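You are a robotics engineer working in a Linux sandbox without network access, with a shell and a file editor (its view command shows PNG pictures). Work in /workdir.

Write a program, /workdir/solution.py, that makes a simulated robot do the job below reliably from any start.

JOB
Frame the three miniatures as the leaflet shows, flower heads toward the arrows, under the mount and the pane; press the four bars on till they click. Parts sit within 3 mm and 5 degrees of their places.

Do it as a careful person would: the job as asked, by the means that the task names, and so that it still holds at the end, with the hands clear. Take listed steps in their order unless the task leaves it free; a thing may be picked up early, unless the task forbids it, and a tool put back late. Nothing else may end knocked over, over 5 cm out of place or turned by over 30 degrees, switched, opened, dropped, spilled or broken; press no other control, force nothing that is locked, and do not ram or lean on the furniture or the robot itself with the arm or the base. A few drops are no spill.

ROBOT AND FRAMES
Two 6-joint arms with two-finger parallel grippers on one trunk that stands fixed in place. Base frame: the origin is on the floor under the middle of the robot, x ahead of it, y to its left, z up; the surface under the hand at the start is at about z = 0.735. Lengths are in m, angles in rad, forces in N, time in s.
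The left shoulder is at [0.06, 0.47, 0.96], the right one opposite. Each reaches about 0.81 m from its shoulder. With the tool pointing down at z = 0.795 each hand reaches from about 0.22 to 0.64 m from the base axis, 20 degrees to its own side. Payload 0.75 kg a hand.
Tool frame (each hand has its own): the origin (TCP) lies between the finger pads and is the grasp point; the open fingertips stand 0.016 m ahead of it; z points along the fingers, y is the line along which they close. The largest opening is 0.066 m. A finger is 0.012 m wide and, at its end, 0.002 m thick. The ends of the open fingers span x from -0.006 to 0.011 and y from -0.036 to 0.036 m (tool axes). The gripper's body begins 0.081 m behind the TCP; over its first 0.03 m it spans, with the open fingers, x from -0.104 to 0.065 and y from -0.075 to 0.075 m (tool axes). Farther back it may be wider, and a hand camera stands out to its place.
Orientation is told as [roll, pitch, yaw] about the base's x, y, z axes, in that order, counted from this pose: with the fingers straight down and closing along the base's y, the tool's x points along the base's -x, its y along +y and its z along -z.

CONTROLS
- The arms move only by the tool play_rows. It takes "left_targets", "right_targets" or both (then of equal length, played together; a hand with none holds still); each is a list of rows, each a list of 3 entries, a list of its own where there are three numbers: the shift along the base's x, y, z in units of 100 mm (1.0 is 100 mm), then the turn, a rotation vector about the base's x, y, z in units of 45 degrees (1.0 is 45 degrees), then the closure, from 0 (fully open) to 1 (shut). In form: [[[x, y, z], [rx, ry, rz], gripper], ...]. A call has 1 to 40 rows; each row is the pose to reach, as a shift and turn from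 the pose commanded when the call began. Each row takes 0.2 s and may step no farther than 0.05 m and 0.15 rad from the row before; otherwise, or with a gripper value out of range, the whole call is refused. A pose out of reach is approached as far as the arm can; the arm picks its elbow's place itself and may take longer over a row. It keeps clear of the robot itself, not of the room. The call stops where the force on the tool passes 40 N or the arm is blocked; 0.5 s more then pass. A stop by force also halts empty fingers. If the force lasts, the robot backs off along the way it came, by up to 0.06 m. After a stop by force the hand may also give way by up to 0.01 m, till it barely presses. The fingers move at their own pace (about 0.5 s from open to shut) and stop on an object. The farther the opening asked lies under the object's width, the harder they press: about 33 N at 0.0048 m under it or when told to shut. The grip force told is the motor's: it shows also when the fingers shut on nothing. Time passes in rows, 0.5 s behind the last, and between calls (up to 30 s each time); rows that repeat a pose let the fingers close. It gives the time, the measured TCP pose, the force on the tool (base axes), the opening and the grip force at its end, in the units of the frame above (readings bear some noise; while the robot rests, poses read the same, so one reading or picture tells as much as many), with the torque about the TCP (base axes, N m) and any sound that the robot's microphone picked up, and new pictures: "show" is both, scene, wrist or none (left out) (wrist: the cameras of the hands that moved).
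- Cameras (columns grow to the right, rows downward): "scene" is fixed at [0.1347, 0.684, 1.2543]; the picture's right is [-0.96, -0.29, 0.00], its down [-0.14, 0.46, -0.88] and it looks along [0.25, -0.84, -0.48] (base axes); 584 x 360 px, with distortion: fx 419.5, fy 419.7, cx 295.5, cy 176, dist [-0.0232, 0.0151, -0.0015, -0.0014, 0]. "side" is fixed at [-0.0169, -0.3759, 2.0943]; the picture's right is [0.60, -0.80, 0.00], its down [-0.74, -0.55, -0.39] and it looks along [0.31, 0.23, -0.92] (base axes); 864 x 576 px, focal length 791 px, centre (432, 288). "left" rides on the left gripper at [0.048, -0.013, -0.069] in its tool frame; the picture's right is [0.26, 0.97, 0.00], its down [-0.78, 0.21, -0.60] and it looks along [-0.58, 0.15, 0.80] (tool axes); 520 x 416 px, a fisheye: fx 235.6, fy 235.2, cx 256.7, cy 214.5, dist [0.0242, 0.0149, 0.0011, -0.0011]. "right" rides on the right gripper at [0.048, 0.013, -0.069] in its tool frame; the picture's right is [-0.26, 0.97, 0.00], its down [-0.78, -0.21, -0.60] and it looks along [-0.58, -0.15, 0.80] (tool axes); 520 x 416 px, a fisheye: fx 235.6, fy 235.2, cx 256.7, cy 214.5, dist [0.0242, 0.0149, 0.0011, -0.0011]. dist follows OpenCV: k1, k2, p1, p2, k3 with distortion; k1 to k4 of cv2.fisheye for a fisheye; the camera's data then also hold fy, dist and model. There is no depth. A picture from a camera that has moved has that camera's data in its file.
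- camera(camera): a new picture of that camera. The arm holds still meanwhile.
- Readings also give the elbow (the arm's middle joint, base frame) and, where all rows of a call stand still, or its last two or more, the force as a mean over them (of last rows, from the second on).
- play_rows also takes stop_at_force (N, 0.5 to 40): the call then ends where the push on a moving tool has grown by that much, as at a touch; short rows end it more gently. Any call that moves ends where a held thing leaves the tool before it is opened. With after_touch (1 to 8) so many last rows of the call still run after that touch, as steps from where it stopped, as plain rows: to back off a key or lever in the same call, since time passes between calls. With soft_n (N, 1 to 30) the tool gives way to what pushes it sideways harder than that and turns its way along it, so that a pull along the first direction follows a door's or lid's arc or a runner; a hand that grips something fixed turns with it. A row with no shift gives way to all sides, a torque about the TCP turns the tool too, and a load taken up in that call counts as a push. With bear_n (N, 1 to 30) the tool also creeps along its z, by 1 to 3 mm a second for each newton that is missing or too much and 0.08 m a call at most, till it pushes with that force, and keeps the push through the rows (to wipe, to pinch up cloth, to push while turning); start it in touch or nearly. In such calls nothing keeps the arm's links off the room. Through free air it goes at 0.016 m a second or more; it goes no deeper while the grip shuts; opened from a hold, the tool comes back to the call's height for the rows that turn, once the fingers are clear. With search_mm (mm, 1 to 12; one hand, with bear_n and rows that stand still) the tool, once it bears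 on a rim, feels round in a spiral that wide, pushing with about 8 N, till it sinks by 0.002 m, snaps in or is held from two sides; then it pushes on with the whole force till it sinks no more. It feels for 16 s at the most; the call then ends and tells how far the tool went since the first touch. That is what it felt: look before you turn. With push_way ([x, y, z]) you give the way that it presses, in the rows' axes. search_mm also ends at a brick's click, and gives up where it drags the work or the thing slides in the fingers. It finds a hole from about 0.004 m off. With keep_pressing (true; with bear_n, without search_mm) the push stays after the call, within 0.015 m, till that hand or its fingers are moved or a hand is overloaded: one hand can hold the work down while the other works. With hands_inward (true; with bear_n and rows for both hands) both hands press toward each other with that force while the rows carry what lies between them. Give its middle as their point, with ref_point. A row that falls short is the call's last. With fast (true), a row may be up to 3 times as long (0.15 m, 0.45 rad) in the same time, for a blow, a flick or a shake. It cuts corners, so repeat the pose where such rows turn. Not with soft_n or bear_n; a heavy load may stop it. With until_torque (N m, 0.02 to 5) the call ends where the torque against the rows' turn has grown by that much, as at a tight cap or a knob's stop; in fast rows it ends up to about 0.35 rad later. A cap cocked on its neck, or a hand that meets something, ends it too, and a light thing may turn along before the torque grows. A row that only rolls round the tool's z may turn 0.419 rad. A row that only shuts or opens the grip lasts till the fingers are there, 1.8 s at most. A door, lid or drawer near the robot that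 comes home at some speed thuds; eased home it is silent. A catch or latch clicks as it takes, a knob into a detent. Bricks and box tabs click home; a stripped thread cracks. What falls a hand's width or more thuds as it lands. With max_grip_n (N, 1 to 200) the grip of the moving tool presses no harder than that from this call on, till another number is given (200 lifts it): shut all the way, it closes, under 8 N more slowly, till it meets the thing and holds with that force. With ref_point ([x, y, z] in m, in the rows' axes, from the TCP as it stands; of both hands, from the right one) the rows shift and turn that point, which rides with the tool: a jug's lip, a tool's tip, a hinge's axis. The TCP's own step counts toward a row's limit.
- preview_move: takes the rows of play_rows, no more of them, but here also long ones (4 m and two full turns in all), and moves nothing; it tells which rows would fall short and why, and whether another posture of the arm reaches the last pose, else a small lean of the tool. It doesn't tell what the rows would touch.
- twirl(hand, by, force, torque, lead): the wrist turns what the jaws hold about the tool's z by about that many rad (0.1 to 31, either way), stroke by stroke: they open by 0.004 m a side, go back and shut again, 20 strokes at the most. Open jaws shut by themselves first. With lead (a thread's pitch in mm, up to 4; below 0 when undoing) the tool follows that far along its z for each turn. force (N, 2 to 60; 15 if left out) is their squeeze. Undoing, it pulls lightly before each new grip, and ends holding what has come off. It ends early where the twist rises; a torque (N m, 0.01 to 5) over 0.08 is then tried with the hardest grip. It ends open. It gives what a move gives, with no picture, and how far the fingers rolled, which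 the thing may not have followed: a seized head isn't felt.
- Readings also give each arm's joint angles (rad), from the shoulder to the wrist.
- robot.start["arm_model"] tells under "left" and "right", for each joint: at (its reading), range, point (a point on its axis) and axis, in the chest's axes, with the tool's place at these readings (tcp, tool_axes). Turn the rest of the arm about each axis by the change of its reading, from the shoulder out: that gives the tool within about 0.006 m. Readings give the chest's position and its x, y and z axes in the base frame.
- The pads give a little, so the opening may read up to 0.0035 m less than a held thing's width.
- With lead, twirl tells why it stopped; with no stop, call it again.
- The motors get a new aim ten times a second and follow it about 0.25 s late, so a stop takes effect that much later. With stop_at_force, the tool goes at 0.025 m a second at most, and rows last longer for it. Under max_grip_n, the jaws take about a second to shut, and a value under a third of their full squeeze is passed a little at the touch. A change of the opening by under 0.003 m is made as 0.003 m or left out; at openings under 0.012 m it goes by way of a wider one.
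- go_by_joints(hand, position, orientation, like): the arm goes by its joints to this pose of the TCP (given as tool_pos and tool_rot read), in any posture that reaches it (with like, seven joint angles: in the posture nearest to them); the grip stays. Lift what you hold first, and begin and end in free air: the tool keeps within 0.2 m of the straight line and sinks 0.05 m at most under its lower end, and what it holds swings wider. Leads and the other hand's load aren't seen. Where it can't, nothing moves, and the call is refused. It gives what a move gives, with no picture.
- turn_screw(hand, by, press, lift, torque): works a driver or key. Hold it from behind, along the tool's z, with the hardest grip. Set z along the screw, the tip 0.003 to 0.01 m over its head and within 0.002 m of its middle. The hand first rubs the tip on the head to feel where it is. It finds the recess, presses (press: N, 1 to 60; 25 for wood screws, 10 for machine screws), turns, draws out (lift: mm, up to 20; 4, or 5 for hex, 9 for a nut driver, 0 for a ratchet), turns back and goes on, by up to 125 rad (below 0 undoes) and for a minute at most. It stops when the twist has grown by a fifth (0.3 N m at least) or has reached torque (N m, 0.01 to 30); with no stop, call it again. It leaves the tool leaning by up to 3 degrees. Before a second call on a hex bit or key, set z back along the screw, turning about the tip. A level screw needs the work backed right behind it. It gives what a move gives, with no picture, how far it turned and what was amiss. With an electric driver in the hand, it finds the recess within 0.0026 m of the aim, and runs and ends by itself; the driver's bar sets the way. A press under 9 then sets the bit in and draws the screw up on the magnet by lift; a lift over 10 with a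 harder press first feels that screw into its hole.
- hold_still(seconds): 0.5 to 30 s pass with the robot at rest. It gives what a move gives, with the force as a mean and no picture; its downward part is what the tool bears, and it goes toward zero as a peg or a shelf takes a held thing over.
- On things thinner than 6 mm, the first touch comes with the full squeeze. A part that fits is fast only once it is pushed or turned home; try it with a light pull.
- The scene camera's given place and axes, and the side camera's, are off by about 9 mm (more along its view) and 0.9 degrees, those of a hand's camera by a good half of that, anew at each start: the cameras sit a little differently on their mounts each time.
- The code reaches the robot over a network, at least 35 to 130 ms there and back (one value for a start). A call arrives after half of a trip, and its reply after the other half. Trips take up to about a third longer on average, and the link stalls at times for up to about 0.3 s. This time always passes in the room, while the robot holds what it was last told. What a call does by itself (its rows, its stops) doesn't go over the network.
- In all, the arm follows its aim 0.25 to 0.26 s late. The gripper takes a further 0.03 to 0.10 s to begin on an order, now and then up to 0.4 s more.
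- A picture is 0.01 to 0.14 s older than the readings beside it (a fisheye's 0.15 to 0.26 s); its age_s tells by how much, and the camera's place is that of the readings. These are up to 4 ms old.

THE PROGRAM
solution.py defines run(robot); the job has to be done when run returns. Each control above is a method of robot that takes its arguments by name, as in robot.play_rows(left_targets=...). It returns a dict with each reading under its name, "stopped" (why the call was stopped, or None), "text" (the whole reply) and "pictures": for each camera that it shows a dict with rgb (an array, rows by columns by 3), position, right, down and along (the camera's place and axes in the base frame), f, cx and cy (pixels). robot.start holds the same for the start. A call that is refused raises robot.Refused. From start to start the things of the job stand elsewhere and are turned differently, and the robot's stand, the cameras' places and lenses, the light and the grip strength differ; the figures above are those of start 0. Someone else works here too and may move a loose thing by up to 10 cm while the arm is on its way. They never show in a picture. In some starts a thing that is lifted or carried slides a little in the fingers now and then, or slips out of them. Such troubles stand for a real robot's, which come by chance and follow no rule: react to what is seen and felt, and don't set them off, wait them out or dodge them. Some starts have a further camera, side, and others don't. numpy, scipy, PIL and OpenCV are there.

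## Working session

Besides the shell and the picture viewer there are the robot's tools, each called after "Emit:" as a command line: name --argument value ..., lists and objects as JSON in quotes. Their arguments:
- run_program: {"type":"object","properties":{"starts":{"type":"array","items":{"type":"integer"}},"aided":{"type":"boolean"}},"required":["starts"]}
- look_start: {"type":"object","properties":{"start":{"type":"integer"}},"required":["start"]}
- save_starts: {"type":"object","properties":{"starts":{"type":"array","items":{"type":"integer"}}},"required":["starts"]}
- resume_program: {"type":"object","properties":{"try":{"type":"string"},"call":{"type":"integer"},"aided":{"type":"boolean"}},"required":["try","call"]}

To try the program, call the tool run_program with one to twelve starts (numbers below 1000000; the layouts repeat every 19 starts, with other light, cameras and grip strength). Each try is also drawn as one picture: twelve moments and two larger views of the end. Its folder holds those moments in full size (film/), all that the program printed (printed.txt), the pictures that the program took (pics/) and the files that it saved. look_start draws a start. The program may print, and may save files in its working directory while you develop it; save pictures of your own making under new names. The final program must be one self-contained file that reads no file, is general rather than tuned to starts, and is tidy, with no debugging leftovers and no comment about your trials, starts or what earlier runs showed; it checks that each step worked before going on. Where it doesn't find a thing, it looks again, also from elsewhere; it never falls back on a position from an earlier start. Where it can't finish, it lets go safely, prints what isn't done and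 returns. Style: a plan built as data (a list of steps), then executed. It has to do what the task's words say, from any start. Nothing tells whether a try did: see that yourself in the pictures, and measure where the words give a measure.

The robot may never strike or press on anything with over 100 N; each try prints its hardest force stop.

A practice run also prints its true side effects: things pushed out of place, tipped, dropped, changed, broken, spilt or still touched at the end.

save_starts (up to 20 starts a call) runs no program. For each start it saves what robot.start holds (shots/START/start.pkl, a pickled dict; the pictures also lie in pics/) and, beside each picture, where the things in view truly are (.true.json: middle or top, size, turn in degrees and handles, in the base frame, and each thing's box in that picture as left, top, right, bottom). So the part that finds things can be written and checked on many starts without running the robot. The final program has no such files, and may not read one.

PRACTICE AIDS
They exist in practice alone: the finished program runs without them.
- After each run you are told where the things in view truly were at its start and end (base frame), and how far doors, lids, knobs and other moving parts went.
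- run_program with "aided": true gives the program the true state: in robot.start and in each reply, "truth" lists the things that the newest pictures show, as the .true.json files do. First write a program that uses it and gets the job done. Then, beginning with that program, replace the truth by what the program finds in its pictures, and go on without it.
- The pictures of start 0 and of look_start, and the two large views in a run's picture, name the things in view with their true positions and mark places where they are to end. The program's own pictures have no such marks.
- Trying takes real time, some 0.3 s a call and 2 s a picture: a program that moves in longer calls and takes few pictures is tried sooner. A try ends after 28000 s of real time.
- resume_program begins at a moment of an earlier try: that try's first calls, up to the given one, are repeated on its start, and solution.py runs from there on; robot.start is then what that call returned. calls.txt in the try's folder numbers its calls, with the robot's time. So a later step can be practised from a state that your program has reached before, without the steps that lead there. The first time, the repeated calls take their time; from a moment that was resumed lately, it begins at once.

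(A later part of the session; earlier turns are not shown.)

```bash
cd /workdir; cat src/a_geom.py src/b_shapes.py
```

```text
import copy
import itertools
from contextlib import suppress
from dataclasses import dataclass, replace
from functools import partial
from typing import Callable

import cv2
import numpy as np
from scipy.linalg import block_diag
from scipy.ndimage import gaussian_filter1d
from scipy.spatial import ConvexHull
from scipy.spatial.transform import Rotation

MM = 1e-3
DEG = np.pi / 180
X_AXIS, Y_AXIS, Z_AXIS = np.eye(3)
inv = np.linalg.inv
norm = np.linalg.norm


# ---------------------------------------------------------------- rigid motions

def turn(vector):
    return cv2.Rodrigues(np.asarray(vector, float))[0]


def turn_of(matrix):
    return Rotation.from_matrix(matrix[:3, :3]).as_rotvec()


def pose(place=(0, 0, 0), axes=None):
    matrix = np.eye(4)
    matrix[:3, 3] = place
    if axes is not None:
        matrix[:3, :3] = axes
    return matrix


def flat(x, y, z, yaw=0.0):
    return pose((x, y, z), turn(Z_AXIS * yaw))


def yaw_of(matrix):
    return np.arctan2(matrix[1, 0], matrix[0, 0])


def wrapped(angle):
    return (angle + np.pi) % (2 * np.pi) - np.pi


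def motion(six):
    """The pose made of a shift and a rotation vector."""
    return pose(six[:3], turn(six[3:]))


def six_of(matrix):
    return np.r_[matrix[:3, 3], turn_of(matrix)]


def carry(matrix, points):
    return np.asarray(points) @ matrix[:3, :3].T + matrix[:3, 3]


def carry_all(matrices, points):
    """The points as they lie at each of some poses."""
    return points @ matrices[..., :3, :3].swapaxes(-1, -2) + matrices[..., None, :3, 3]


def lattice(*ranges):
    return np.stack(np.meshgrid(*ranges, indexing="ij"), -1)


def unit(vectors):
    vectors = np.asarray(vectors, float)
    return vectors / np.maximum(norm(vectors, axis=-1, keepdims=True), 1e-12)


def squared_up(axes):
    left, _, right = np.linalg.svd(axes)
    return left @ right


def adjoint(matrix):
    axes = matrix[:3, :3]
    return np.block([[axes, np.cross(matrix[:3, 3], axes.T).T], [np.zeros((3, 3)), axes]])


def spread(shift_mm, turn_deg, about=None):
    """Covariance of a small motion, given along the axes of the pose `about`."""
    sigma = np.r_[np.ones(3) * shift_mm * MM, np.ones(3) * turn_deg * DEG]
    change = np.eye(6) if about is None else adjoint(about)
    return change @ np.diag(sigma ** 2) @ change.T


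def fade(doubt, slot, kept, fresh):
    """Lets the covariance of some of a Kalman filter's values fade toward a fresh one."""
    doubt[slot] *= kept
    doubt[:, slot] *= kept
    doubt[slot, slot] += (1 - kept ** 2) * fresh


def raised(matrix, height):
    return pose(Z_AXIS * height) @ matrix


def gap(start, end):
    """The shift and the rotation vector, both in base axes, from one pose to another."""
    return np.r_[end[:3, 3] - start[:3, 3], turn_of(end[:3, :3] @ start[:3, :3].T)]


def moved(start, step):
    return pose(start[:3, 3] + step[:3], turn(step[3:]) @ start[:3, :3])

# ---------------------------------------------------------------- shapes of the things

BRIGHT = unit([1, 1, 1])
DARK = -BRIGHT
WOODEN = unit([1, 0.2, -1])
GREENER = unit([-1, 0.95, 0])
TINTED = unit([-1, 0.7, 0.3])
GOLDEN = unit([1, 0.8, -0.6])
GILT_END = unit([0.25, 0.5, -1])
UNSEEN = np.zeros(3)
PANE_TINT = np.array([-0.18, -0.1, -0.08], np.float32)
FLOWER_HUES = {"pink": unit([0.4, -0.45, 0.05]), "purple": unit([-0.1, -0.2, 0.3]), "yellow": unit([0.6, 0.3, -0.9])}


class Shape:
    """Edge samples and solid boxes of a rigid thing. Built in mm, kept in m.

    Each sample lies on the rim of a face. It has the colour step onto that face for the case that
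    the rim is an outline, and for the case that the wall below the rim is in sight. `firm` is the
    size of a clear step, in the logarithm of the colours, and the steps are kept divided by it.
    """

    def __init__(self, firm=0.3, glassy=False, plain=False):
        self.samples, self.boxes = [], []
        self.firm, self.glassy, self.plain = firm, glassy, plain

    def edge(self, start, end, outward, outline, crease=None, drop=0.0, step=3.0, face=Z_AXIS):
        start, end = np.array(start, float), np.array(end, float)
        length = norm(end - start)
        trim = min(1.5, length / 4)
        count = max(1, round((length - 2 * trim) / step))
        crease = outline if crease is None else crease
        along = (end - start) / length
        for at in trim + (np.arange(count) + 0.5) * (length - 2 * trim) / count:
            self.samples.append(np.r_[(start + at * along) * MM, along, outward, face, outline / self.firm,
                                      crease / self.firm, drop * MM, length / count * MM])

    def rim(self, u0, u1, v0, v1, z, outline, crease=None, drop=0.0, step=3.0, hole=False, sides="uUvV"):
        """The chosen sides of a level rectangle, or of a rectangular hole."""
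        lines = {"u": ((u0, v0), (u0, v1), -X_AXIS), "U": ((u1, v0), (u1, v1), X_AXIS),
                 "v": ((u0, v0), (u1, v0), -Y_AXIS), "V": ((u0, v1), (u1, v1), Y_AXIS)}
        for side in sides:
            start, end, outward = lines[side]
            self.edge((*start, z), (*end, z), -outward if hole else outward, outline, crease, drop, step)

    def box(self, u0, u1, v0, v1, z0, z1):
        self.boxes.append(np.array([[u0, v0, z0], [u1, v1, z1]]) * MM)

    def done(self):
        self.samples = np.array(self.samples).reshape(-1, 20)
        self.points, self.along, self.outward, self.face, self.outline, self.crease = (
            self.samples[:, k:k + 3] for k in range(0, 18, 3))
        self.drop, self.spacing = self.samples[:, 18], self.samples[:, 19]
        self.boxes = np.array(self.boxes).reshape(-1, 2, 3)
        self.size = np.abs(self.points).max(0, initial=0)
        self.corners = self.size * np.array(list(itertools.product((-1, 1), (-1, 1), (0,))))
        extents = np.vstack([self.points, *self.boxes])
        self.hull = np.array(list(itertools.product(*zip(extents.min(0), extents.max(0)))))
        return self

    def topped(self, other, at):
        """This shape with another one lying squarely on it: less the edges that are then covered."""
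        upper = other.samples.copy()
        upper[:, :12] = (upper[:, :12].reshape(-1, 3) @ at[:3, :3].T).reshape(-1, 12)
        upper[:, :3] += at[:3, 3]
        boxes = np.sort(carry(at, other.boxes), 1)
        beyond = np.maximum(boxes[:, 0] - self.points[:, None], self.points[:, None] - boxes[:, 1])[..., :2]
        covered = (beyond < MM).all(2).any(1) & (self.points[:, 2] < boxes[:, 1, 2].max())
        shape = Shape()
        shape.samples, shape.boxes = np.vstack([self.samples[~covered], upper]), np.vstack([self.boxes, boxes])
        return shape.done()

    def likeness(self, rise, contrast):
        """How well colour steps agree with those of edges: about 1 where they do."""
        if self.glassy:
            off = rise - PANE_TINT
            return 1.4 * np.exp(-(off * off) @ np.full(3, 1 / 0.13 ** 2, np.float32)) * contrast.any(-1)
        contrast = contrast.astype(np.float32)
        return np.tanh(rise @ contrast if contrast.ndim == 1 else (rise * contrast).sum(1))

    def distance(self, points):
        """How far each point lies outside the boxes."""
        beyond = np.maximum(self.boxes[:, 0] - points[:, None], points[:, None] - self.boxes[:, 1])
        return (norm(np.maximum(beyond, 0), axis=2) + np.minimum(beyond.max(2), 0)).min(1, initial=1.0)

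    def hides(self, eye, points, grow):
        """Which points lie behind the boxes (grown by a margin), seen from the eye."""
        way = points - eye
        way = np.where(np.abs(way) < 1e-9, 1e-9, way)[:, None]
        low, high = (self.boxes[:, 0] - grow - eye) / way, (self.boxes[:, 1] + grow - eye) / way
        enter, leave = np.minimum(low, high).max(2), np.maximum(low, high).min(2)
        return ((enter < leave) & (enter < 1) & (leave > 0)).any(1)


def frame_shape(length=112.35, width=47.15, wall=25.0, floor=13.8, spacer=19.4, rebate_u=96.0, rebate_v=31.0,
                pitch=60.0, notch=13.2, pocket=21.9, label=19.9, label_z=14.0, arrow=12.35, base=1.7, tip=16.05):
    """The frame: u runs to the right, v toward the arrows' tips, z up from the table."""
    shape = Shape(firm=0.8)
    shape.box(-length, length, -width, width, 0, floor)
    middles = (-pitch, 0, pitch)
    cuts = [-length] + [middle + side * notch for middle in middles for side in (-1, 1)] + [length]
    for side, outer, inner in ((-1, "v", "V"), (1, "V", "v")):
        v0, v1 = sorted((side * rebate_v, side * width))
        for u0, u1 in zip(cuts[::2], cuts[1::2]):
            shape.box(u0, u1, v0, v1, floor, wall)
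            shape.rim(u0, u1, v0, v1, wall, DARK, BRIGHT, wall, sides=outer)
            shape.rim(max(u0, -rebate_u), min(u1, rebate_u), v0, v1, wall, DARK, BRIGHT, wall - spacer, sides=inner)
            shape.rim(u0, u1, v0, v1, wall, UNSEEN, BRIGHT, wall - floor,
                      sides="u" * (u0 > -length) + "U" * (u1 < length))
        v0, v1 = sorted((side * pocket, side * rebate_v))
        for middle in middles:
            shape.rim(middle - notch, middle + notch, -width, width, floor, DARK, BRIGHT, floor, sides=outer)
            for way, free in ((-1, "U"), (1, "u")):
                u0, u1 = sorted((middle + way * notch, middle + way * pocket))
                shape.box(u0, u1, v0, v1, floor, spacer)
                shape.rim(u0, u1, v0, v1, spacer, BRIGHT, BRIGHT, spacer - floor, sides=free)
                shape.rim(u0, u1, v0, v1, spacer, UNSEEN, BRIGHT, spacer - floor, sides=inner)
    for side, outer, inner in ((-1, "u", "U"), (1, "U", "u")):
        u0, u1 = sorted((side * rebate_u, side * length))
        shape.box(u0, u1, -rebate_v, rebate_v, floor, wall)
        shape.rim(u0, u1, -width, width, wall, DARK, BRIGHT, wall, sides=outer)
        shape.rim(u0, u1, -rebate_v, rebate_v, wall, DARK, BRIGHT, wall - spacer, sides=inner)
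    cuts = [-rebate_u] + [middle + side * pocket for middle in middles for side in (-1, 1)] + [rebate_u]
    for u0, u1 in zip(cuts[::2], cuts[1::2]):
        shape.box(u0, u1, -rebate_v, rebate_v, floor, spacer)
        shape.rim(u0, u1, -pocket, pocket, spacer, UNSEEN, BRIGHT, spacer - floor,
                  sides="u" * (u0 > -rebate_u) + "U" * (u1 < rebate_u))
    for middle in middles:
        shape.rim(middle - label, middle + label, -label, label, label_z, BRIGHT)
        corners = np.array([(middle - arrow, base, label_z), (middle + arrow, base, label_z), (middle, tip, label_z)])
        for start, end in zip(corners, np.roll(corners, -1, 0)):
            shape.edge(start, end, unit(np.cross(end - start, Z_AXIS)), DARK, step=2)
    for u, v in itertools.product((-1, 1), repeat=2):
        for pin_u, pin_v in ((85 * u, 37 * v), (102 * u, 15 * v)):
            shape.box(pin_u - 3, pin_u + 3, pin_v - 3, pin_v + 3, wall, wall + 6)
    return shape.done()


def table_shape():
    shape = Shape(plain=True)
    shape.box(0, 1000, -1000, 1000, -20, 0)
    return shape.done()


def trunk_shape():
    """The robot's own platform and the columns of its arms, in the base frame."""
    shape = Shape(plain=True)
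    shape.box(0, 176, -800, 800, 0, 817)
    for side in (-470, 470):
        shape.box(0, 167, side - 112, side + 112, 0, 1100)
    return shape.done()


def board_shape(u=140.0, v=125.0, top=6.0, stands=False):
    """A board, bare or with the stands for the miniatures (toward -v) and the rails for the sheets."""
    shape = Shape(firm=0.25, plain=True)
    shape.box(-u, u, -v, v, 0, top)
    shape.rim(-u, u, -v, v, top, WOODEN, WOODEN, top, step=6)
    if stands:
        for middle in (-80, 0, 80):
            shape.box(middle - 12, middle + 12, -98, -72, top, 11)
        for rail_u, rail_v in itertools.product((-60, 60), (0, 90)):
            shape.box(rail_u - 3, rail_u + 3, rail_v - 25, rail_v + 25, top, 14)
    return shape.done()


MINIATURE_STANDS = [flat(u * MM, -85 * MM, 11 * MM, yaw) for u in (-80, 0, 80) for yaw in np.arange(8) * 45 * DEG]
SHEET_STANDS = [flat(u * MM, v * MM, z * MM, yaw) for v, z, shift in ((-85, 11, 40), (0, 14, 25), (90, 14, 25))
                for u in (-shift, 0, shift) for yaw in (0, np.pi)]
DRAWN_WINDOWS = np.array([(u, 66.5, 0) for u in (125.5, 151.5, 177.5)]) * MM


def leaflet_shape(u=210.0, v=305.0):
    """The leaflet's sheet with its drawing from above: u runs to the right and v up from the middle of its foot."""
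    shape = Shape()
    shape.box(-u, u, 0, v, -60, 0)
    shape.rim(-u, u, 2, v / 2, 0, BRIGHT, step=6, sides="uUv")
    shape.rim(105.6, 197, 46.8, 86.2, 0, DARK)
    return shape.done()


def miniature_shape(inlaid=False, half=21.0, top=6.0):
    """A miniature on its own, or in its pocket, where it is too loose to tell the frame's place."""
    shape = Shape()
    shape.box(-half, half, -half, half, 0, top)
    if not inlaid:
        shape.rim(-half, half, -half, half, top, BRIGHT, BRIGHT, step=1.5)
    return shape.done()


def mount_shape(inlaid=False, u=95.0, v=30.0, top=2.0, window=19.0, pitch=60.0):
    """The mount before any ground, or inlaid, when its windows show the white miniatures."""
    shape = Shape(firm=0.4 if inlaid else 0.2)
    if not inlaid:
        shape.rim(-u, u, -v, v, top, GREENER, BRIGHT, top)
    for middle in (-pitch, 0, pitch):
        for rim in ((top, DARK, UNSEEN), (0, UNSEEN, DARK)) if inlaid else ((top, GREENER, BRIGHT, top),):
            shape.rim(middle - window, middle + window, -window, window, *rim, hole=True, step=2)
    cuts = [-u] + [middle + side * window for middle in (-pitch, 0, pitch) for side in (-1, 1)]
    for u0, u1 in zip(cuts[::2], cuts[1::2] + [u]):
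        shape.box(u0, u1, -window, window, 0, top)
    shape.box(-u, u, -v, -window, 0, top)
    shape.box(-u, u, window, v, 0, top)
    return shape.done()


def pane_shape(u=95.0, v=30.0, top=2.0):
    shape = Shape(glassy=True)
    shape.box(-u, u, -v, v, 0, top)
    shape.rim(-u, u, -v, v, top, TINTED, UNSEEN, step=2)
    shape.rim(-u, u, -v, v, 0, UNSEEN, TINTED, step=2)
    return shape.done()


def bar_shape(u, inlaid=False, v=10.2, body=12.6, top=13.2, gold=6.4):
    """A bar before a light ground, or before the frame, where only its gilt strip stands out."""
    shape, step = Shape(firm=0.55), 3 if u > 50 else 2
    shape.box(-u, u, -v, v, 0, body)
    shape.rim(-u, u, -gold, gold, top, GOLDEN, sides="vV", step=step)
    shape.rim(-u, u, -gold, gold, top, GILT_END, sides="uU", step=1.5)
    if not inlaid:
        shape.rim(-u, u, -v, v, 0, UNSEEN, DARK, sides="vV", step=step)
        shape.rim(-u, u, -v, v, 0, UNSEEN, DARK, sides="uU", step=1.5)
        shape.rim(-u, u, -v, v, body, DARK, BRIGHT, body, sides="vV", step=step)
    return shape.done()


FINGERTIPS = np.array([3.8, 0.0, 16.0]) * MM
FINGER_SOLIDS = [np.array(corners) * MM for corners in (
    [(8.9, 0.2, 16), (-1.3, 0, 16), (18.4, 25.7, -36), (18.4, 5.2, -36), (-37.6, 10, -84), (-37.6, 28, -84)],
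    [(x, y, z) for x, z in ((26.7, -45.2), (21.3, -39.9), (14, -39.9), (26.7, -52.7), (-37.6, -84)) for y in (8.2, 28)],
    [(x, y, z) for x, z in ((18, -49), (26, -81), (-37, -81)) for y in (12, 28)])]
PALM_SOLID = np.array(list(itertools.product((-60, 40), (-75, 75), (-78.3, -120)))) * MM


def fingers_shape(opening):
    """The outlines of both fingers as the hand's camera sees them, in the tool's frame."""
    shape = Shape()
    facing = unit([0.5, 0, -0.8])
    for side in (-1, 1):
        near, far, back, belly = (np.array([x, side * (opening / MM / 2 + y), z]) for x, y, z in (
            (8.9, 0.2, 16), (-1.3, 0, 16), (14.9, 16.3, -16.8), (-19.8, 5.1, -35)))
        shape.edge(near, back, unit([0.3, side, 0.4]), DARK, step=1.7, face=facing)
        shape.edge(far, belly, unit([-0.3, -side, 0]), DARK, step=1.7, face=facing)
        shape.edge(near, far, -side * Y_AXIS, DARK, step=1.5, face=facing)
    return shape.done()


def gripper_points(opening):
    """Points on the fingers, then points on the camera, the gripper's body and the wrist (tool's frame)."""
    fingers = [(x, side * (opening / MM / 2 + y), 16 - up)
               for up in (0, 3, 6, 9, 12, 16, 22, 30, 40, 52) for side in (-1, 1)
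               for x in np.linspace(-1.3 - 0.36 * up, 8.9 + 0.18 * up, 3) for y in (0.1 * up, 2 + 0.46 * up)]
    body = [*itertools.product((30, 68), (-33, 0, 33), (-55, -81)),
            *itertools.product((-104, -50, 0, 65), (-75, -25, 25, 75), (-81,)),
            *itertools.product((-104, 65), (-75, 75), (-130,)), *itertools.product((-50, 50), (-50, 50), (-230,))]
    return np.array(fingers) * MM, np.array(body) * MM
```

```bash
cd /workdir; cat src/c_track.py src/d_arm.py
```

```text
# ---------------------------------------------------------------- fitting shapes to a hand camera's picture

@dataclass
class Fit:
    """A shape's pose in the camera, what the picture tells about it, and how much of it was found.

    `share` is the part of the edges in sight that was found, `crosswise` that of those across its length.
    """
    pose: np.ndarray
    information: np.ndarray
    found: int
    share: float
    crosswise: float
    error: float

    @property
    def merit(self):
        return self.found * self.share * (1.5 - self.error)

    def offset(self, other):
        """About how many pixels the edges of the shape at another pose lie from the fitted ones."""
        step = six_of(inv(other) @ self.pose)
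        return np.sqrt(step @ self.information @ step / max(self.found, 1))


def camera_pose(picture):
    return pose(picture["position"], squared_up(np.array([picture["right"], picture["down"], picture["along"]]).T))


class Lens:
    """A hand's fisheye camera: its projection and its place in the tool's frame."""

    def __init__(self, picture, tool):
        self.focal = np.array([picture["f"], picture.get("fy", picture["f"])])
        self.centre = np.array([picture["cx"], picture["cy"]])
        self.bend = np.r_[np.asarray(picture["dist"])[3::-1], 1.0]
        self.nominal = self.mount = inv(tool) @ camera_pose(picture)
        height, width = picture["rgb"].shape[:2]
        grid = np.stack(np.meshgrid(np.arange(width), np.arange(height)), -1)
        radius = norm(grid - self.centre, axis=2)
        lit = cv2.blur(picture["rgb"].max(2), (5, 5)) > 20
        self.circle = radius < np.percentile(radius[lit], 99.9) - 5
        self.circle[:2] = self.circle[-2:] = self.circle[:, :2] = self.circle[:, -2:] = False
        self.all_rays = self.rays(grid).astype(np.float32)
        self.masks = {}

    def project(self, points):
        off_axis = np.hypot(points[..., 0], points[..., 1])
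        angle = np.arctan2(off_axis, points[..., 2])
        scale = angle * np.polyval(self.bend, angle ** 2) / np.maximum(off_axis, 1e-12)
        return points[..., :2] * scale[..., None] * self.focal + self.centre

    def rays(self, pixels):
        bent = (np.asarray(pixels, float) - self.centre) / self.focal
        angle = length = norm(bent, axis=-1, keepdims=True)
        for _ in range(6):
            angle = length / np.polyval(self.bend, angle ** 2)
        return np.concatenate([unit(bent) * np.sin(angle), np.cos(angle)], -1)

    def calibrate(self, rgb, opening):
        """Finds where the camera truly sits from the fingers' outlines. Tells whether they were found."""
        tool = inv(self.nominal)
        fit = View(self, rgb).fit(fingers_shape(opening), tool, spread([4, 4, 9], 0.4, self.nominal), least=6)
        if fit.share > 0.7:
            self.mount, self.masks = inv(fit.pose), {}
        return fit.share > 0.7

    def covered(self, corners, margin):
        """The pixels behind the convex hull of some points, given in the camera's frame."""
        planes = ConvexHull(np.vstack([np.zeros(3), unit(corners)])).equations
        planes = planes[np.abs(planes[:, 3]) < 1e-9, :3].astype(np.float32)
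        inside = np.full(self.circle.shape, len(planes) > 0)
        for plane in planes:
            inside &= self.all_rays @ plane < margin / self.focal[0]
        return inside

    def beside_fingers(self, opening):
        key = round(opening / (0.4 * MM))
        if key not in self.masks:
            solids = [(solid + Y_AXIS * key * 0.2 * MM) * [1, side, 1] for solid in FINGER_SOLIDS for side in (-1, 1)]
            hidden = [self.covered(carry(inv(self.mount), solid), 3) for solid in solids + [PALM_SOLID]]
            self.masks[key] = self.circle & ~np.any(hidden, 0)
        return self.masks[key]


class View:
    """One picture of a hand camera. With an opening given, the fingers are masked."""

    def __init__(self, lens, rgb, opening=None):
        self.lens, self.project = lens, lens.project
        self.rgb = rgb.astype(np.float32)
        self.clear = lens.circle if opening is None else lens.beside_fingers(opening)
        self.logs = np.log(cv2.GaussianBlur(self.rgb, (0, 0), 0.8) + 10)
        self.slopes = None

    def shows(self, pixels):
        height, width = self.clear.shape
        at = np.rint(pixels).astype(int)
        return self.clear[at[..., 1].clip(0, height - 1), at[..., 0].clip(0, width - 1)]

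    def colours(self, pixels):
        pixels = pixels.astype(np.float32)
        return cv2.remap(self.rgb, pixels, None, cv2.INTER_CUBIC, borderMode=cv2.BORDER_REPLICATE)

    def logs_at(self, pixels):
        return cv2.remap(self.logs, pixels.astype(np.float32), None, cv2.INTER_LINEAR, borderMode=cv2.BORDER_REPLICATE)

    def rates(self, at, points):
        """Pixels of the points of a thing at the pose `at`, and their rates with its small motions."""
        seen = carry(at, points)
        pixels = self.project(seen)
        by_shift = np.stack([self.project(seen + 1e-5 * axis) - pixels for axis in at[:3, :3].T], -1) / 1e-5
        return pixels, np.concatenate([by_shift, np.cross(points[:, None], by_shift)], -1)

    def edges(self, shape, at, hiders):
        """The samples in sight: indices, pixels, normals onto their faces, colour steps and weights.

        The faint edges of glass count only where the ground behind them is plain.
        """
        eye = inv(at)[:3, 3]
        to_eye = eye - shape.points
        walled = (to_eye * shape.outward).sum(1) > 0
        contrast = np.where(walled[:, None], shape.crease, shape.outline)
        pixels, rates = self.rates(at, shape.points)
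        tangent, outward, down = ((rates[..., :3] @ way[..., None])[..., 0]
                                  for way in (shape.along, shape.outward, -shape.face))
        normal = unit(tangent[:, ::-1] * [1, -1])
        normal *= -np.sign((normal * outward).sum(1, keepdims=True))
        wall = np.abs((down * normal).sum(1)) * shape.drop
        keep = contrast.any(1) & self.shows(pixels) & ((unit(to_eye) * shape.face).sum(1) > 0.1)
        keep &= ~(walled & (wall > 0.4) & (wall < 2.0))
        index = np.flatnonzero(keep)
        index = index[~shape.hides(eye, shape.points[index] + 0.1 * MM * unit(to_eye[index]), -0.02 * MM)]
        for other, other_at in hiders:
            into = inv(other_at) @ at
            spots, margin = shape.points[index], 0.8 * MM
            if shape.glassy:
                spots, margin = spots + 5 * (spots - eye), 3 * MM
            hidden = partial(other.hides, carry(into, eye), carry(into, spots))
            index = index[~hidden(margin) | (other.plain and hidden(-2.5 * MM))]
        weight = np.minimum(1, norm(tangent[index], axis=1) * shape.spacing[index] / 4)
        return index, pixels[index], normal[index], contrast[index], weight

    def steps(self, pixels, normal, contrast, reach, least):
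        """Offsets and strengths of the three best colour steps across each sample."""
        across = np.arange(-reach - 2, reach + 2.01, 0.5)
        line = pixels[:, None] + normal[:, None] * across[:, None]
        beside = 1.2 * (normal[:, ::-1] * [1, -1])[:, None]
        colour = sum(self.colours(line + side * beside) for side in (-1, 0, 1)) / 3
        colour = colour ** 2 / (2 * colour.mean(1, keepdims=True) + 10)
        rise = 2 * gaussian_filter1d((colour * unit(contrast)[:, None]).sum(2), 1.2, axis=1, order=1, mode="nearest")
        before, here, after = rise[:, 3:-5], rise[:, 4:-4], rise[:, 5:-3]
        peak = (here > before) & (here >= after) & (here > least) & self.shows(line[:, 4:-4])
        offset = across[4:-4] + 0.25 * (before - after) / np.minimum(before - 2 * here + after, -1e-6)
        best = np.argsort(-(here * peak), 1)[:, :3]
        return np.take_along_axis(offset, best, 1), np.take_along_axis(here * peak, best, 1)

    def refine(self, shape, at, expected, doubt, hiders=(), reaches=(5, 3, 2), least=3.0):
        """Moves the shape onto the edges near it, weighed against where it was expected."""
        prior = inv(doubt)
        for reach in reaches:
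            index, pixels, normal, contrast, weight = self.edges(shape, at, hiders)
            if len(index) < 8:
                return Fit(at, np.zeros((6, 6)), 0, 0.0, 0.0, 9.0)
            offsets, strength = self.steps(pixels, normal, contrast, reach, least)
            trust = np.minimum(strength / (4 * least), 1) * np.sqrt(strength / (strength[:, :1] + 1e-6))
            for scale in reach * np.array([0.6, 0.4, 0.3, 0.25]):
                now, rates = self.rates(at, shape.points[index])
                rows = (normal[:, None] @ rates)[:, 0]
                misses = offsets - ((now - pixels) * normal).sum(1, keepdims=True)
                votes = trust / (1 + (misses / scale) ** 2) ** 2
                miss = np.take_along_axis(misses, votes.argmax(1)[:, None], 1)[:, 0]
                pull = rows.T * (weight * votes.max(1)) / (0.6 + scale / 2) ** 2
                information = pull @ rows
                step = np.linalg.solve(information + prior, pull @ miss - prior @ six_of(inv(expected) @ at))
                at = at @ motion(step)
        good = (np.abs(miss) < 1) & (votes.max(1) > 0.02)
        error = float(np.sqrt(np.mean(miss[good] ** 2))) if good.any() else 9.0
        found, across = weight[good].sum(), weight * (np.abs(shape.along[index, 0]) < 0.5)
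        return Fit(at, information, int(found), found / weight.sum(), (across[good].sum() + 3) / (across.sum() + 3), error)

    def guesses(self, shape, at, doubt, hiders, least, count=5):
        """The poses within the doubt that match the picture's coarse edges best."""
        index, pixels, normal, contrast, _ = self.edges(shape, at, hiders)
        if len(index) < 8:
            return []
        some = np.unique(np.linspace(0, len(index) - 1, 160).astype(int))
        pixels, normal, contrast = pixels[some], normal[some], contrast[some]
        rates = self.rates(at, shape.points[index[some]])[1]
        root = np.linalg.cholesky(doubt)
        _, sizes, ways = np.linalg.svd((rates @ root).reshape(-1, 6), full_matrices=False)
        sizes /= np.sqrt(len(some))
        if sizes[0] < 1.5:
            return []
        if self.slopes is None:
            soft = cv2.GaussianBlur(self.rgb, (0, 0), 1.5)
            self.slopes = np.concatenate(np.gradient(soft, axis=(1, 0)), 2) * self.clear[..., None]
        trials = int(np.clip(3 * np.prod(np.maximum(1, 1.5 * sizes)), 200, 12000))
        draws = 1.25 * np.random.default_rng(0).standard_normal((trials, 6)) * (sizes > 1.2)
        moves = draws @ ways @ root.T
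        spots = np.rint(pixels + np.einsum("nij,mj->mni", rates, moves)).astype(int)
        height, width = self.clear.shape
        wanted = (normal[:, :, None] * unit(contrast)[:, None]).reshape(-1, 6).astype(np.float32)
        slopes = self.slopes[spots[..., 1].clip(0, height - 1), spots[..., 0].clip(0, width - 1)]
        score = np.tanh(np.einsum("mnk,nk->mn", slopes, wanted) / (2.5 * least)).mean(1) - 0.004 * (draws ** 2).sum(1)
        chosen = []
        for k in np.argsort(-score)[:60]:
            if all(norm((draws[k] - draws[j]) * sizes) > 4 for j in chosen):
                chosen.append(k)
        return [at @ motion(moves[k]) for k in chosen[:count]]

    def fit(self, shape, expected, doubt, hiders=(), least=3.0, start=None):
        """The best fit of a shape that is expected at a pose in the camera, with a covariance."""
        if start is None:
            starts = [expected] + self.guesses(shape, expected, doubt, hiders, least)
            fits = [self.refine(shape, at, expected, doubt, hiders, least=least) for at in starts]
            start = max(fits, key=lambda fit: fit.merit).pose
        return self.refine(shape, start, expected, doubt, hiders, (2, 2), least)

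    def likenesses(self, shape, at, hiders):
        """The samples in sight, and how well the picture agrees with each."""
        index, pixels, normal, contrast, _ = self.edges(shape, at, hiders)
        if not len(index):
            return index, np.zeros(0)
        inner, outer = self.logs_at(np.stack([pixels + 2.5 * normal, pixels - 2.5 * normal]))
        return index, shape.likeness(inner - outer, contrast)

    def sides(self, shape, at, hiders):
        """How well the picture agrees with the edges that face -u, +u, -v and +v, and with all of them."""
        index, likeness = self.likenesses(shape, at, hiders)
        groups = [likeness[shape.outward[index] @ way > 0.9] for way in (-X_AXIS, X_AXIS, -Y_AXIS, Y_AXIS)]
        return np.array([np.median(group) if len(group) > 3 else 0.0 for group in groups + [likeness]])

    def ends(self, shape, at, axis):
        """Just short of both ends of a shape, and just past them: 1 if its edges show, -1 if not, 0 if out of sight."""
        verdicts = []
        for shift, way in itertools.product((0, 22 * MM), (-axis, axis)):
            index, likeness = self.likenesses(shape, at @ pose(shift * way), ())
            last = (shape.points[index] @ way + 18 * MM > shape.size @ axis) & (np.abs(shape.along[index] @ way) > 0.5)
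            verdicts.append(0 if last.sum() < 3 else 1 if np.median(likeness[last]) > 0.45 else -1)
        return verdicts[:2], verdicts[2:]

    def ink(self, at, half):
        """Points on a white square, and the hues printed there."""
        side = np.linspace(-half, half, 21)
        points = np.stack(np.meshgrid(side, side, [0.0]), -1)[:, :, 0]
        logs = self.logs_at(self.project(carry(at, points))).reshape(-1, 3)
        ink = logs - logs[logs.sum(1) >= np.percentile(logs.sum(1), 70)].mean(0)
        return points.reshape(-1, 3), ink - ink.mean(1, keepdims=True)

    def scan(self, shape, camera, rest, yaws, low, high, count=6):
        """The poses that match best, of a shape that lies in some place and turn on a part of the table."""
        step = np.clip(shape.size[:2].max() / 10, 2.5 * MM, 4 * MM)
        cells = np.ceil((high - low) / step / 8).astype(int)
        coarse, fine = (np.stack(np.meshgrid(*(start + (np.arange(n * split) + 0.5) * step * 8 / split
                                               for start, n in zip(low, cells)), [0.0]), -1)[:, :, 0]
                        for split in (1, 8))
        logs = np.where(self.clear[..., None], self.logs, np.nan)
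        into, to_eye = inv(camera), (camera[:3, 3] - fine).astype(np.float32)

        def chart(point):
            pixels = cv2.resize(self.project(carry(into, coarse + point)).astype(np.float32), tuple(cells * 8))
            return cv2.remap(logs, pixels, None, cv2.INTER_NEAREST, borderMode=cv2.BORDER_REPLICATE)

        some = np.unique(np.linspace(0, len(shape.points) - 1, 40).astype(int))
        scores = np.zeros((len(yaws), *fine.shape[:2]), np.float32)
        for score, yaw in zip(scores, yaws):
            at = flat(0, 0, 0, yaw) @ rest
            for k, point, outward in zip(some, carry(at, shape.points[some]), shape.outward[some] @ at[:3, :3].T):
                rise = chart(point - 0.8 * step * outward) - chart(point + 0.8 * step * outward)
                likeness = shape.likeness(rise, shape.outline[k])
                if (shape.crease[k] != shape.outline[k]).any():
                    walled = to_eye @ outward.astype(np.float32) > point @ outward
                    likeness = np.where(walled, shape.likeness(rise, shape.crease[k]), likeness)
                score += cv2.patchNaNs(likeness.astype(np.float32), 0)
        best, poses = scores.max(0), []
        for _ in range(count):
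            cell = np.unravel_index(best.argmax(), best.shape)
            poses.append(flat(*fine[cell], yaws[scores[:, cell[0], cell[1]].argmax()]) @ rest)
            best[norm(fine - fine[cell], axis=2) < 5 * step] = -np.inf
        return poses
# ---------------------------------------------------------------- the arms

FULL_OPENING = 66 * MM
POINTING_DOWN = np.diag([-1.0, 1.0, -1.0])
JOINTS = [0, 1, 3, 4, 5, 6]


def leaning_down(yaw, lean=0.0):
    """The tool's axes with the fingers down, turned about the vertical and leant about the closing line."""
    return turn(Z_AXIS * yaw) @ turn(Y_AXIS * lean) @ POINTING_DOWN


def heading(tool):
    return np.arctan2(-tool[0, 1], tool[1, 1])


class Chain:
    """An arm's kinematics, as its readings have them."""

    def __init__(self, start, side):
        model, chest = start["arm_model"][side], np.array(start["chest position"])
        self.home = np.array(model["at"])[JOINTS]
        self.pivots = np.array(model["point"])[JOINTS] + chest
        self.axes = unit(np.array(model["axis"])[JOINTS])
        self.ranges = np.array(model["range"])[JOINTS]
        self.tool = pose(model["tcp"] + chest, squared_up(np.array(model["tool_axes"]).T))
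        self.shoulder, self.hand_length = self.pivots[1], norm(self.pivots[4] - self.tool[:3, 3])

    def wrist(self, tool):
        return tool[..., :3, 3] - self.hand_length * tool[..., :3, 2]

    def posture(self, tool):
        """Rough joint angles for a tool that points about down."""
        x, y, _ = self.wrist(tool) - self.shoulder
        bearing, way = np.arctan2(y, x), np.sign(self.axes[0, 2])
        return np.array([way * bearing, 0.75, 1.45, 0, 0.95, way * wrapped(bearing - heading(tool))])

    def room(self, angles):
        """How far the joints stand from their nearest stop."""
        return np.minimum(angles - self.ranges[:, 0], self.ranges[:, 1] - angles).min()

    def forward(self, angles):
        """The tool's pose, and the rates of its place and turn (base axes) with the joints."""
        link, pivots, axes = np.eye(4), [], []
        for pivot, axis, angle in zip(self.pivots, self.axes, angles - self.home):
            pivots.append(carry(link, pivot))
            axes.append(link[:3, :3] @ axis)
            swing = turn(axis * angle)
            link = link @ pose(pivot - swing @ pivot, swing)
        tool = link @ self.tool
        return tool, np.vstack([np.cross(axes, tool[:3, 3] - pivots).T, np.transpose(axes)])

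    def levers(self, angles):
        """The levers of the hand's weight about the joints."""
        tool, rates = self.forward(angles)
        return np.cross(rates[3:].T, tool[:3, 2])[:, 2] * self.hand_length / 2 - rates[2]

    def inverse(self, goal, angles):
        for _ in range(25):
            tool, rates = self.forward(angles)
            step = np.linalg.solve(rates.T @ rates + 1e-6 * np.eye(6), rates.T @ gap(tool, goal))
            angles = angles + step / max(1, np.abs(step).max() / 0.4)
            if np.abs(step).max() < 1e-4:
                break
        return angles


class Arm:
    """Moves one arm in terms of its joints' readings, making up for their sag and friction.

    A joint trails its command by an amount that depends on its lever and on the way it slides. A small Kalman
    filter learns the rest: an offset of the commanded pose, each joint's local sag and each joint's friction.
    """
    SAG = np.array([0, -53, -19, -75, -20, 0]) * 1e-3
    FRICTION = np.array([2.8, 8.8, 6.7, 2, 3, 2.3]) * 1e-3
    FRICTION_BY_LEVER = np.array([0, 23.3, 0, 0, 0, 0]) * 1e-3
    LOCAL_DOUBT = np.diag((np.array([1.5, 3, 2.5, 1.5, 1.5, 1.5]) * 1e-3) ** 2)

    def __init__(self, robot, side):
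        self.robot, self.side = robot, side
        self.chain = Chain(robot.start, side)
        self.closure, self.snaps = 0.0, 0
        self.take(robot.start)
        self.aim = self.chain.forward(self.angles + 0.77 * self.SAG * self.chain.levers(self.angles))[0]
        self.learnt = np.zeros(18)
        self.doubt = block_diag(spread(0.7, 0.15), self.LOCAL_DOUBT, np.diag((0.15 * self.FRICTION) ** 2))

    def take(self, reply):
        axes = Rotation.from_euler("xyz", reply[f"{self.side}_tool_rot"]).as_matrix() @ POINTING_DOWN
        self.read = pose(reply[f"{self.side}_tool_pos"], axes)
        self.angles = self.chain.inverse(self.read, np.array(reply[f"{self.side}_joint angles"])[JOINTS])
        self.opening = reply[f"{self.side}_grip_width"]
        self.snaps += "snap" in reply["text"]
        self.reply = reply

    def trail(self, angles, ways):
        """How far the joints trail while they slide these ways, and the rates of that with the learnt values."""
        (tool, rates), levers = self.chain.forward(angles), self.chain.levers(angles)
        rows = np.hstack([-np.linalg.solve(rates, block_diag(np.eye(3), tool[:3, :3])), np.eye(6), np.diag(ways)])
        return self.SAG * levers + ways * (self.FRICTION + self.FRICTION_BY_LEVER * abs(levers)) + rows @ self.learnt, rows

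    def play(self, aims):
        """Commands the poses one after another, with rows between them. Tells whether all were played."""
        rows, last = [], self.aim
        for aim in aims:
            step = gap(last, aim)
            count = int(max(norm(step[:3]) / 0.045, norm(step[3:]) / 0.14)) + 1
            rows += [moved(last, step * k / count) for k in range(1, count + 1)]
            last = aim
        for first in range(0, len(rows), 40):
            batch = rows[first:first + 40]
            steps = [gap(self.aim, row) for row in batch]
            targets = [[list(step[:3] * 10), list(step[3:] / (45 * DEG)), self.closure] for step in steps]
            self.take(self.robot.play_rows(**{f"{self.side}_targets": targets}))
            self.aim = batch[-1]
            if self.reply["stopped"] or "out of reach" in self.reply["text"]:
                self.aim, self.learnt[:6] = self.read, 0
                self.doubt[:6, :6] += spread(8, 1)
                return False
        return True

    def learn(self, ways, swing):
        """Learns from the joints that slid. After a wide swing they come to rest anywhere within their friction."""
        trail, rows = self.trail(self.angles, ways)
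        surprise, slid = self.chain.inverse(self.aim, self.angles) - self.angles - trail, abs(ways) > 0.9
        by_tool = inv(self.chain.forward(self.angles)[1])
        noise = by_tool @ spread(0.55, 0.1) @ by_tool.T + np.diag((0.7e-3 + min(swing / 0.05, 1) * self.FRICTION) ** 2)
        gain = self.doubt @ rows[slid].T @ inv((rows @ self.doubt @ rows.T + noise)[slid][:, slid])
        self.learnt += gain @ surprise[slid]
        self.doubt -= gain @ rows[slid] @ self.doubt

    def follow(self, path, free=True):
        """Runs through joint angles, a row each. In free air it learns from where it comes to rest."""
        swing, aims = abs(path[-1] - self.angles).max(), []
        kept = np.exp(-0.04 - swing / 0.25)
        self.learnt[6:12] *= kept
        fade(self.doubt, slice(6, 12), kept, self.LOCAL_DOUBT)
        for last, angles in zip([self.angles] + path[:-1], path):
            ways = np.clip((angles - last) / 2e-4, -1, 1)
            aims.append(self.chain.forward(angles + self.trail(angles, ways)[0])[0])
        arrived = self.play(aims + aims[-1:])
        if arrived and free:
            self.learn(ways, swing)
        return arrived
```

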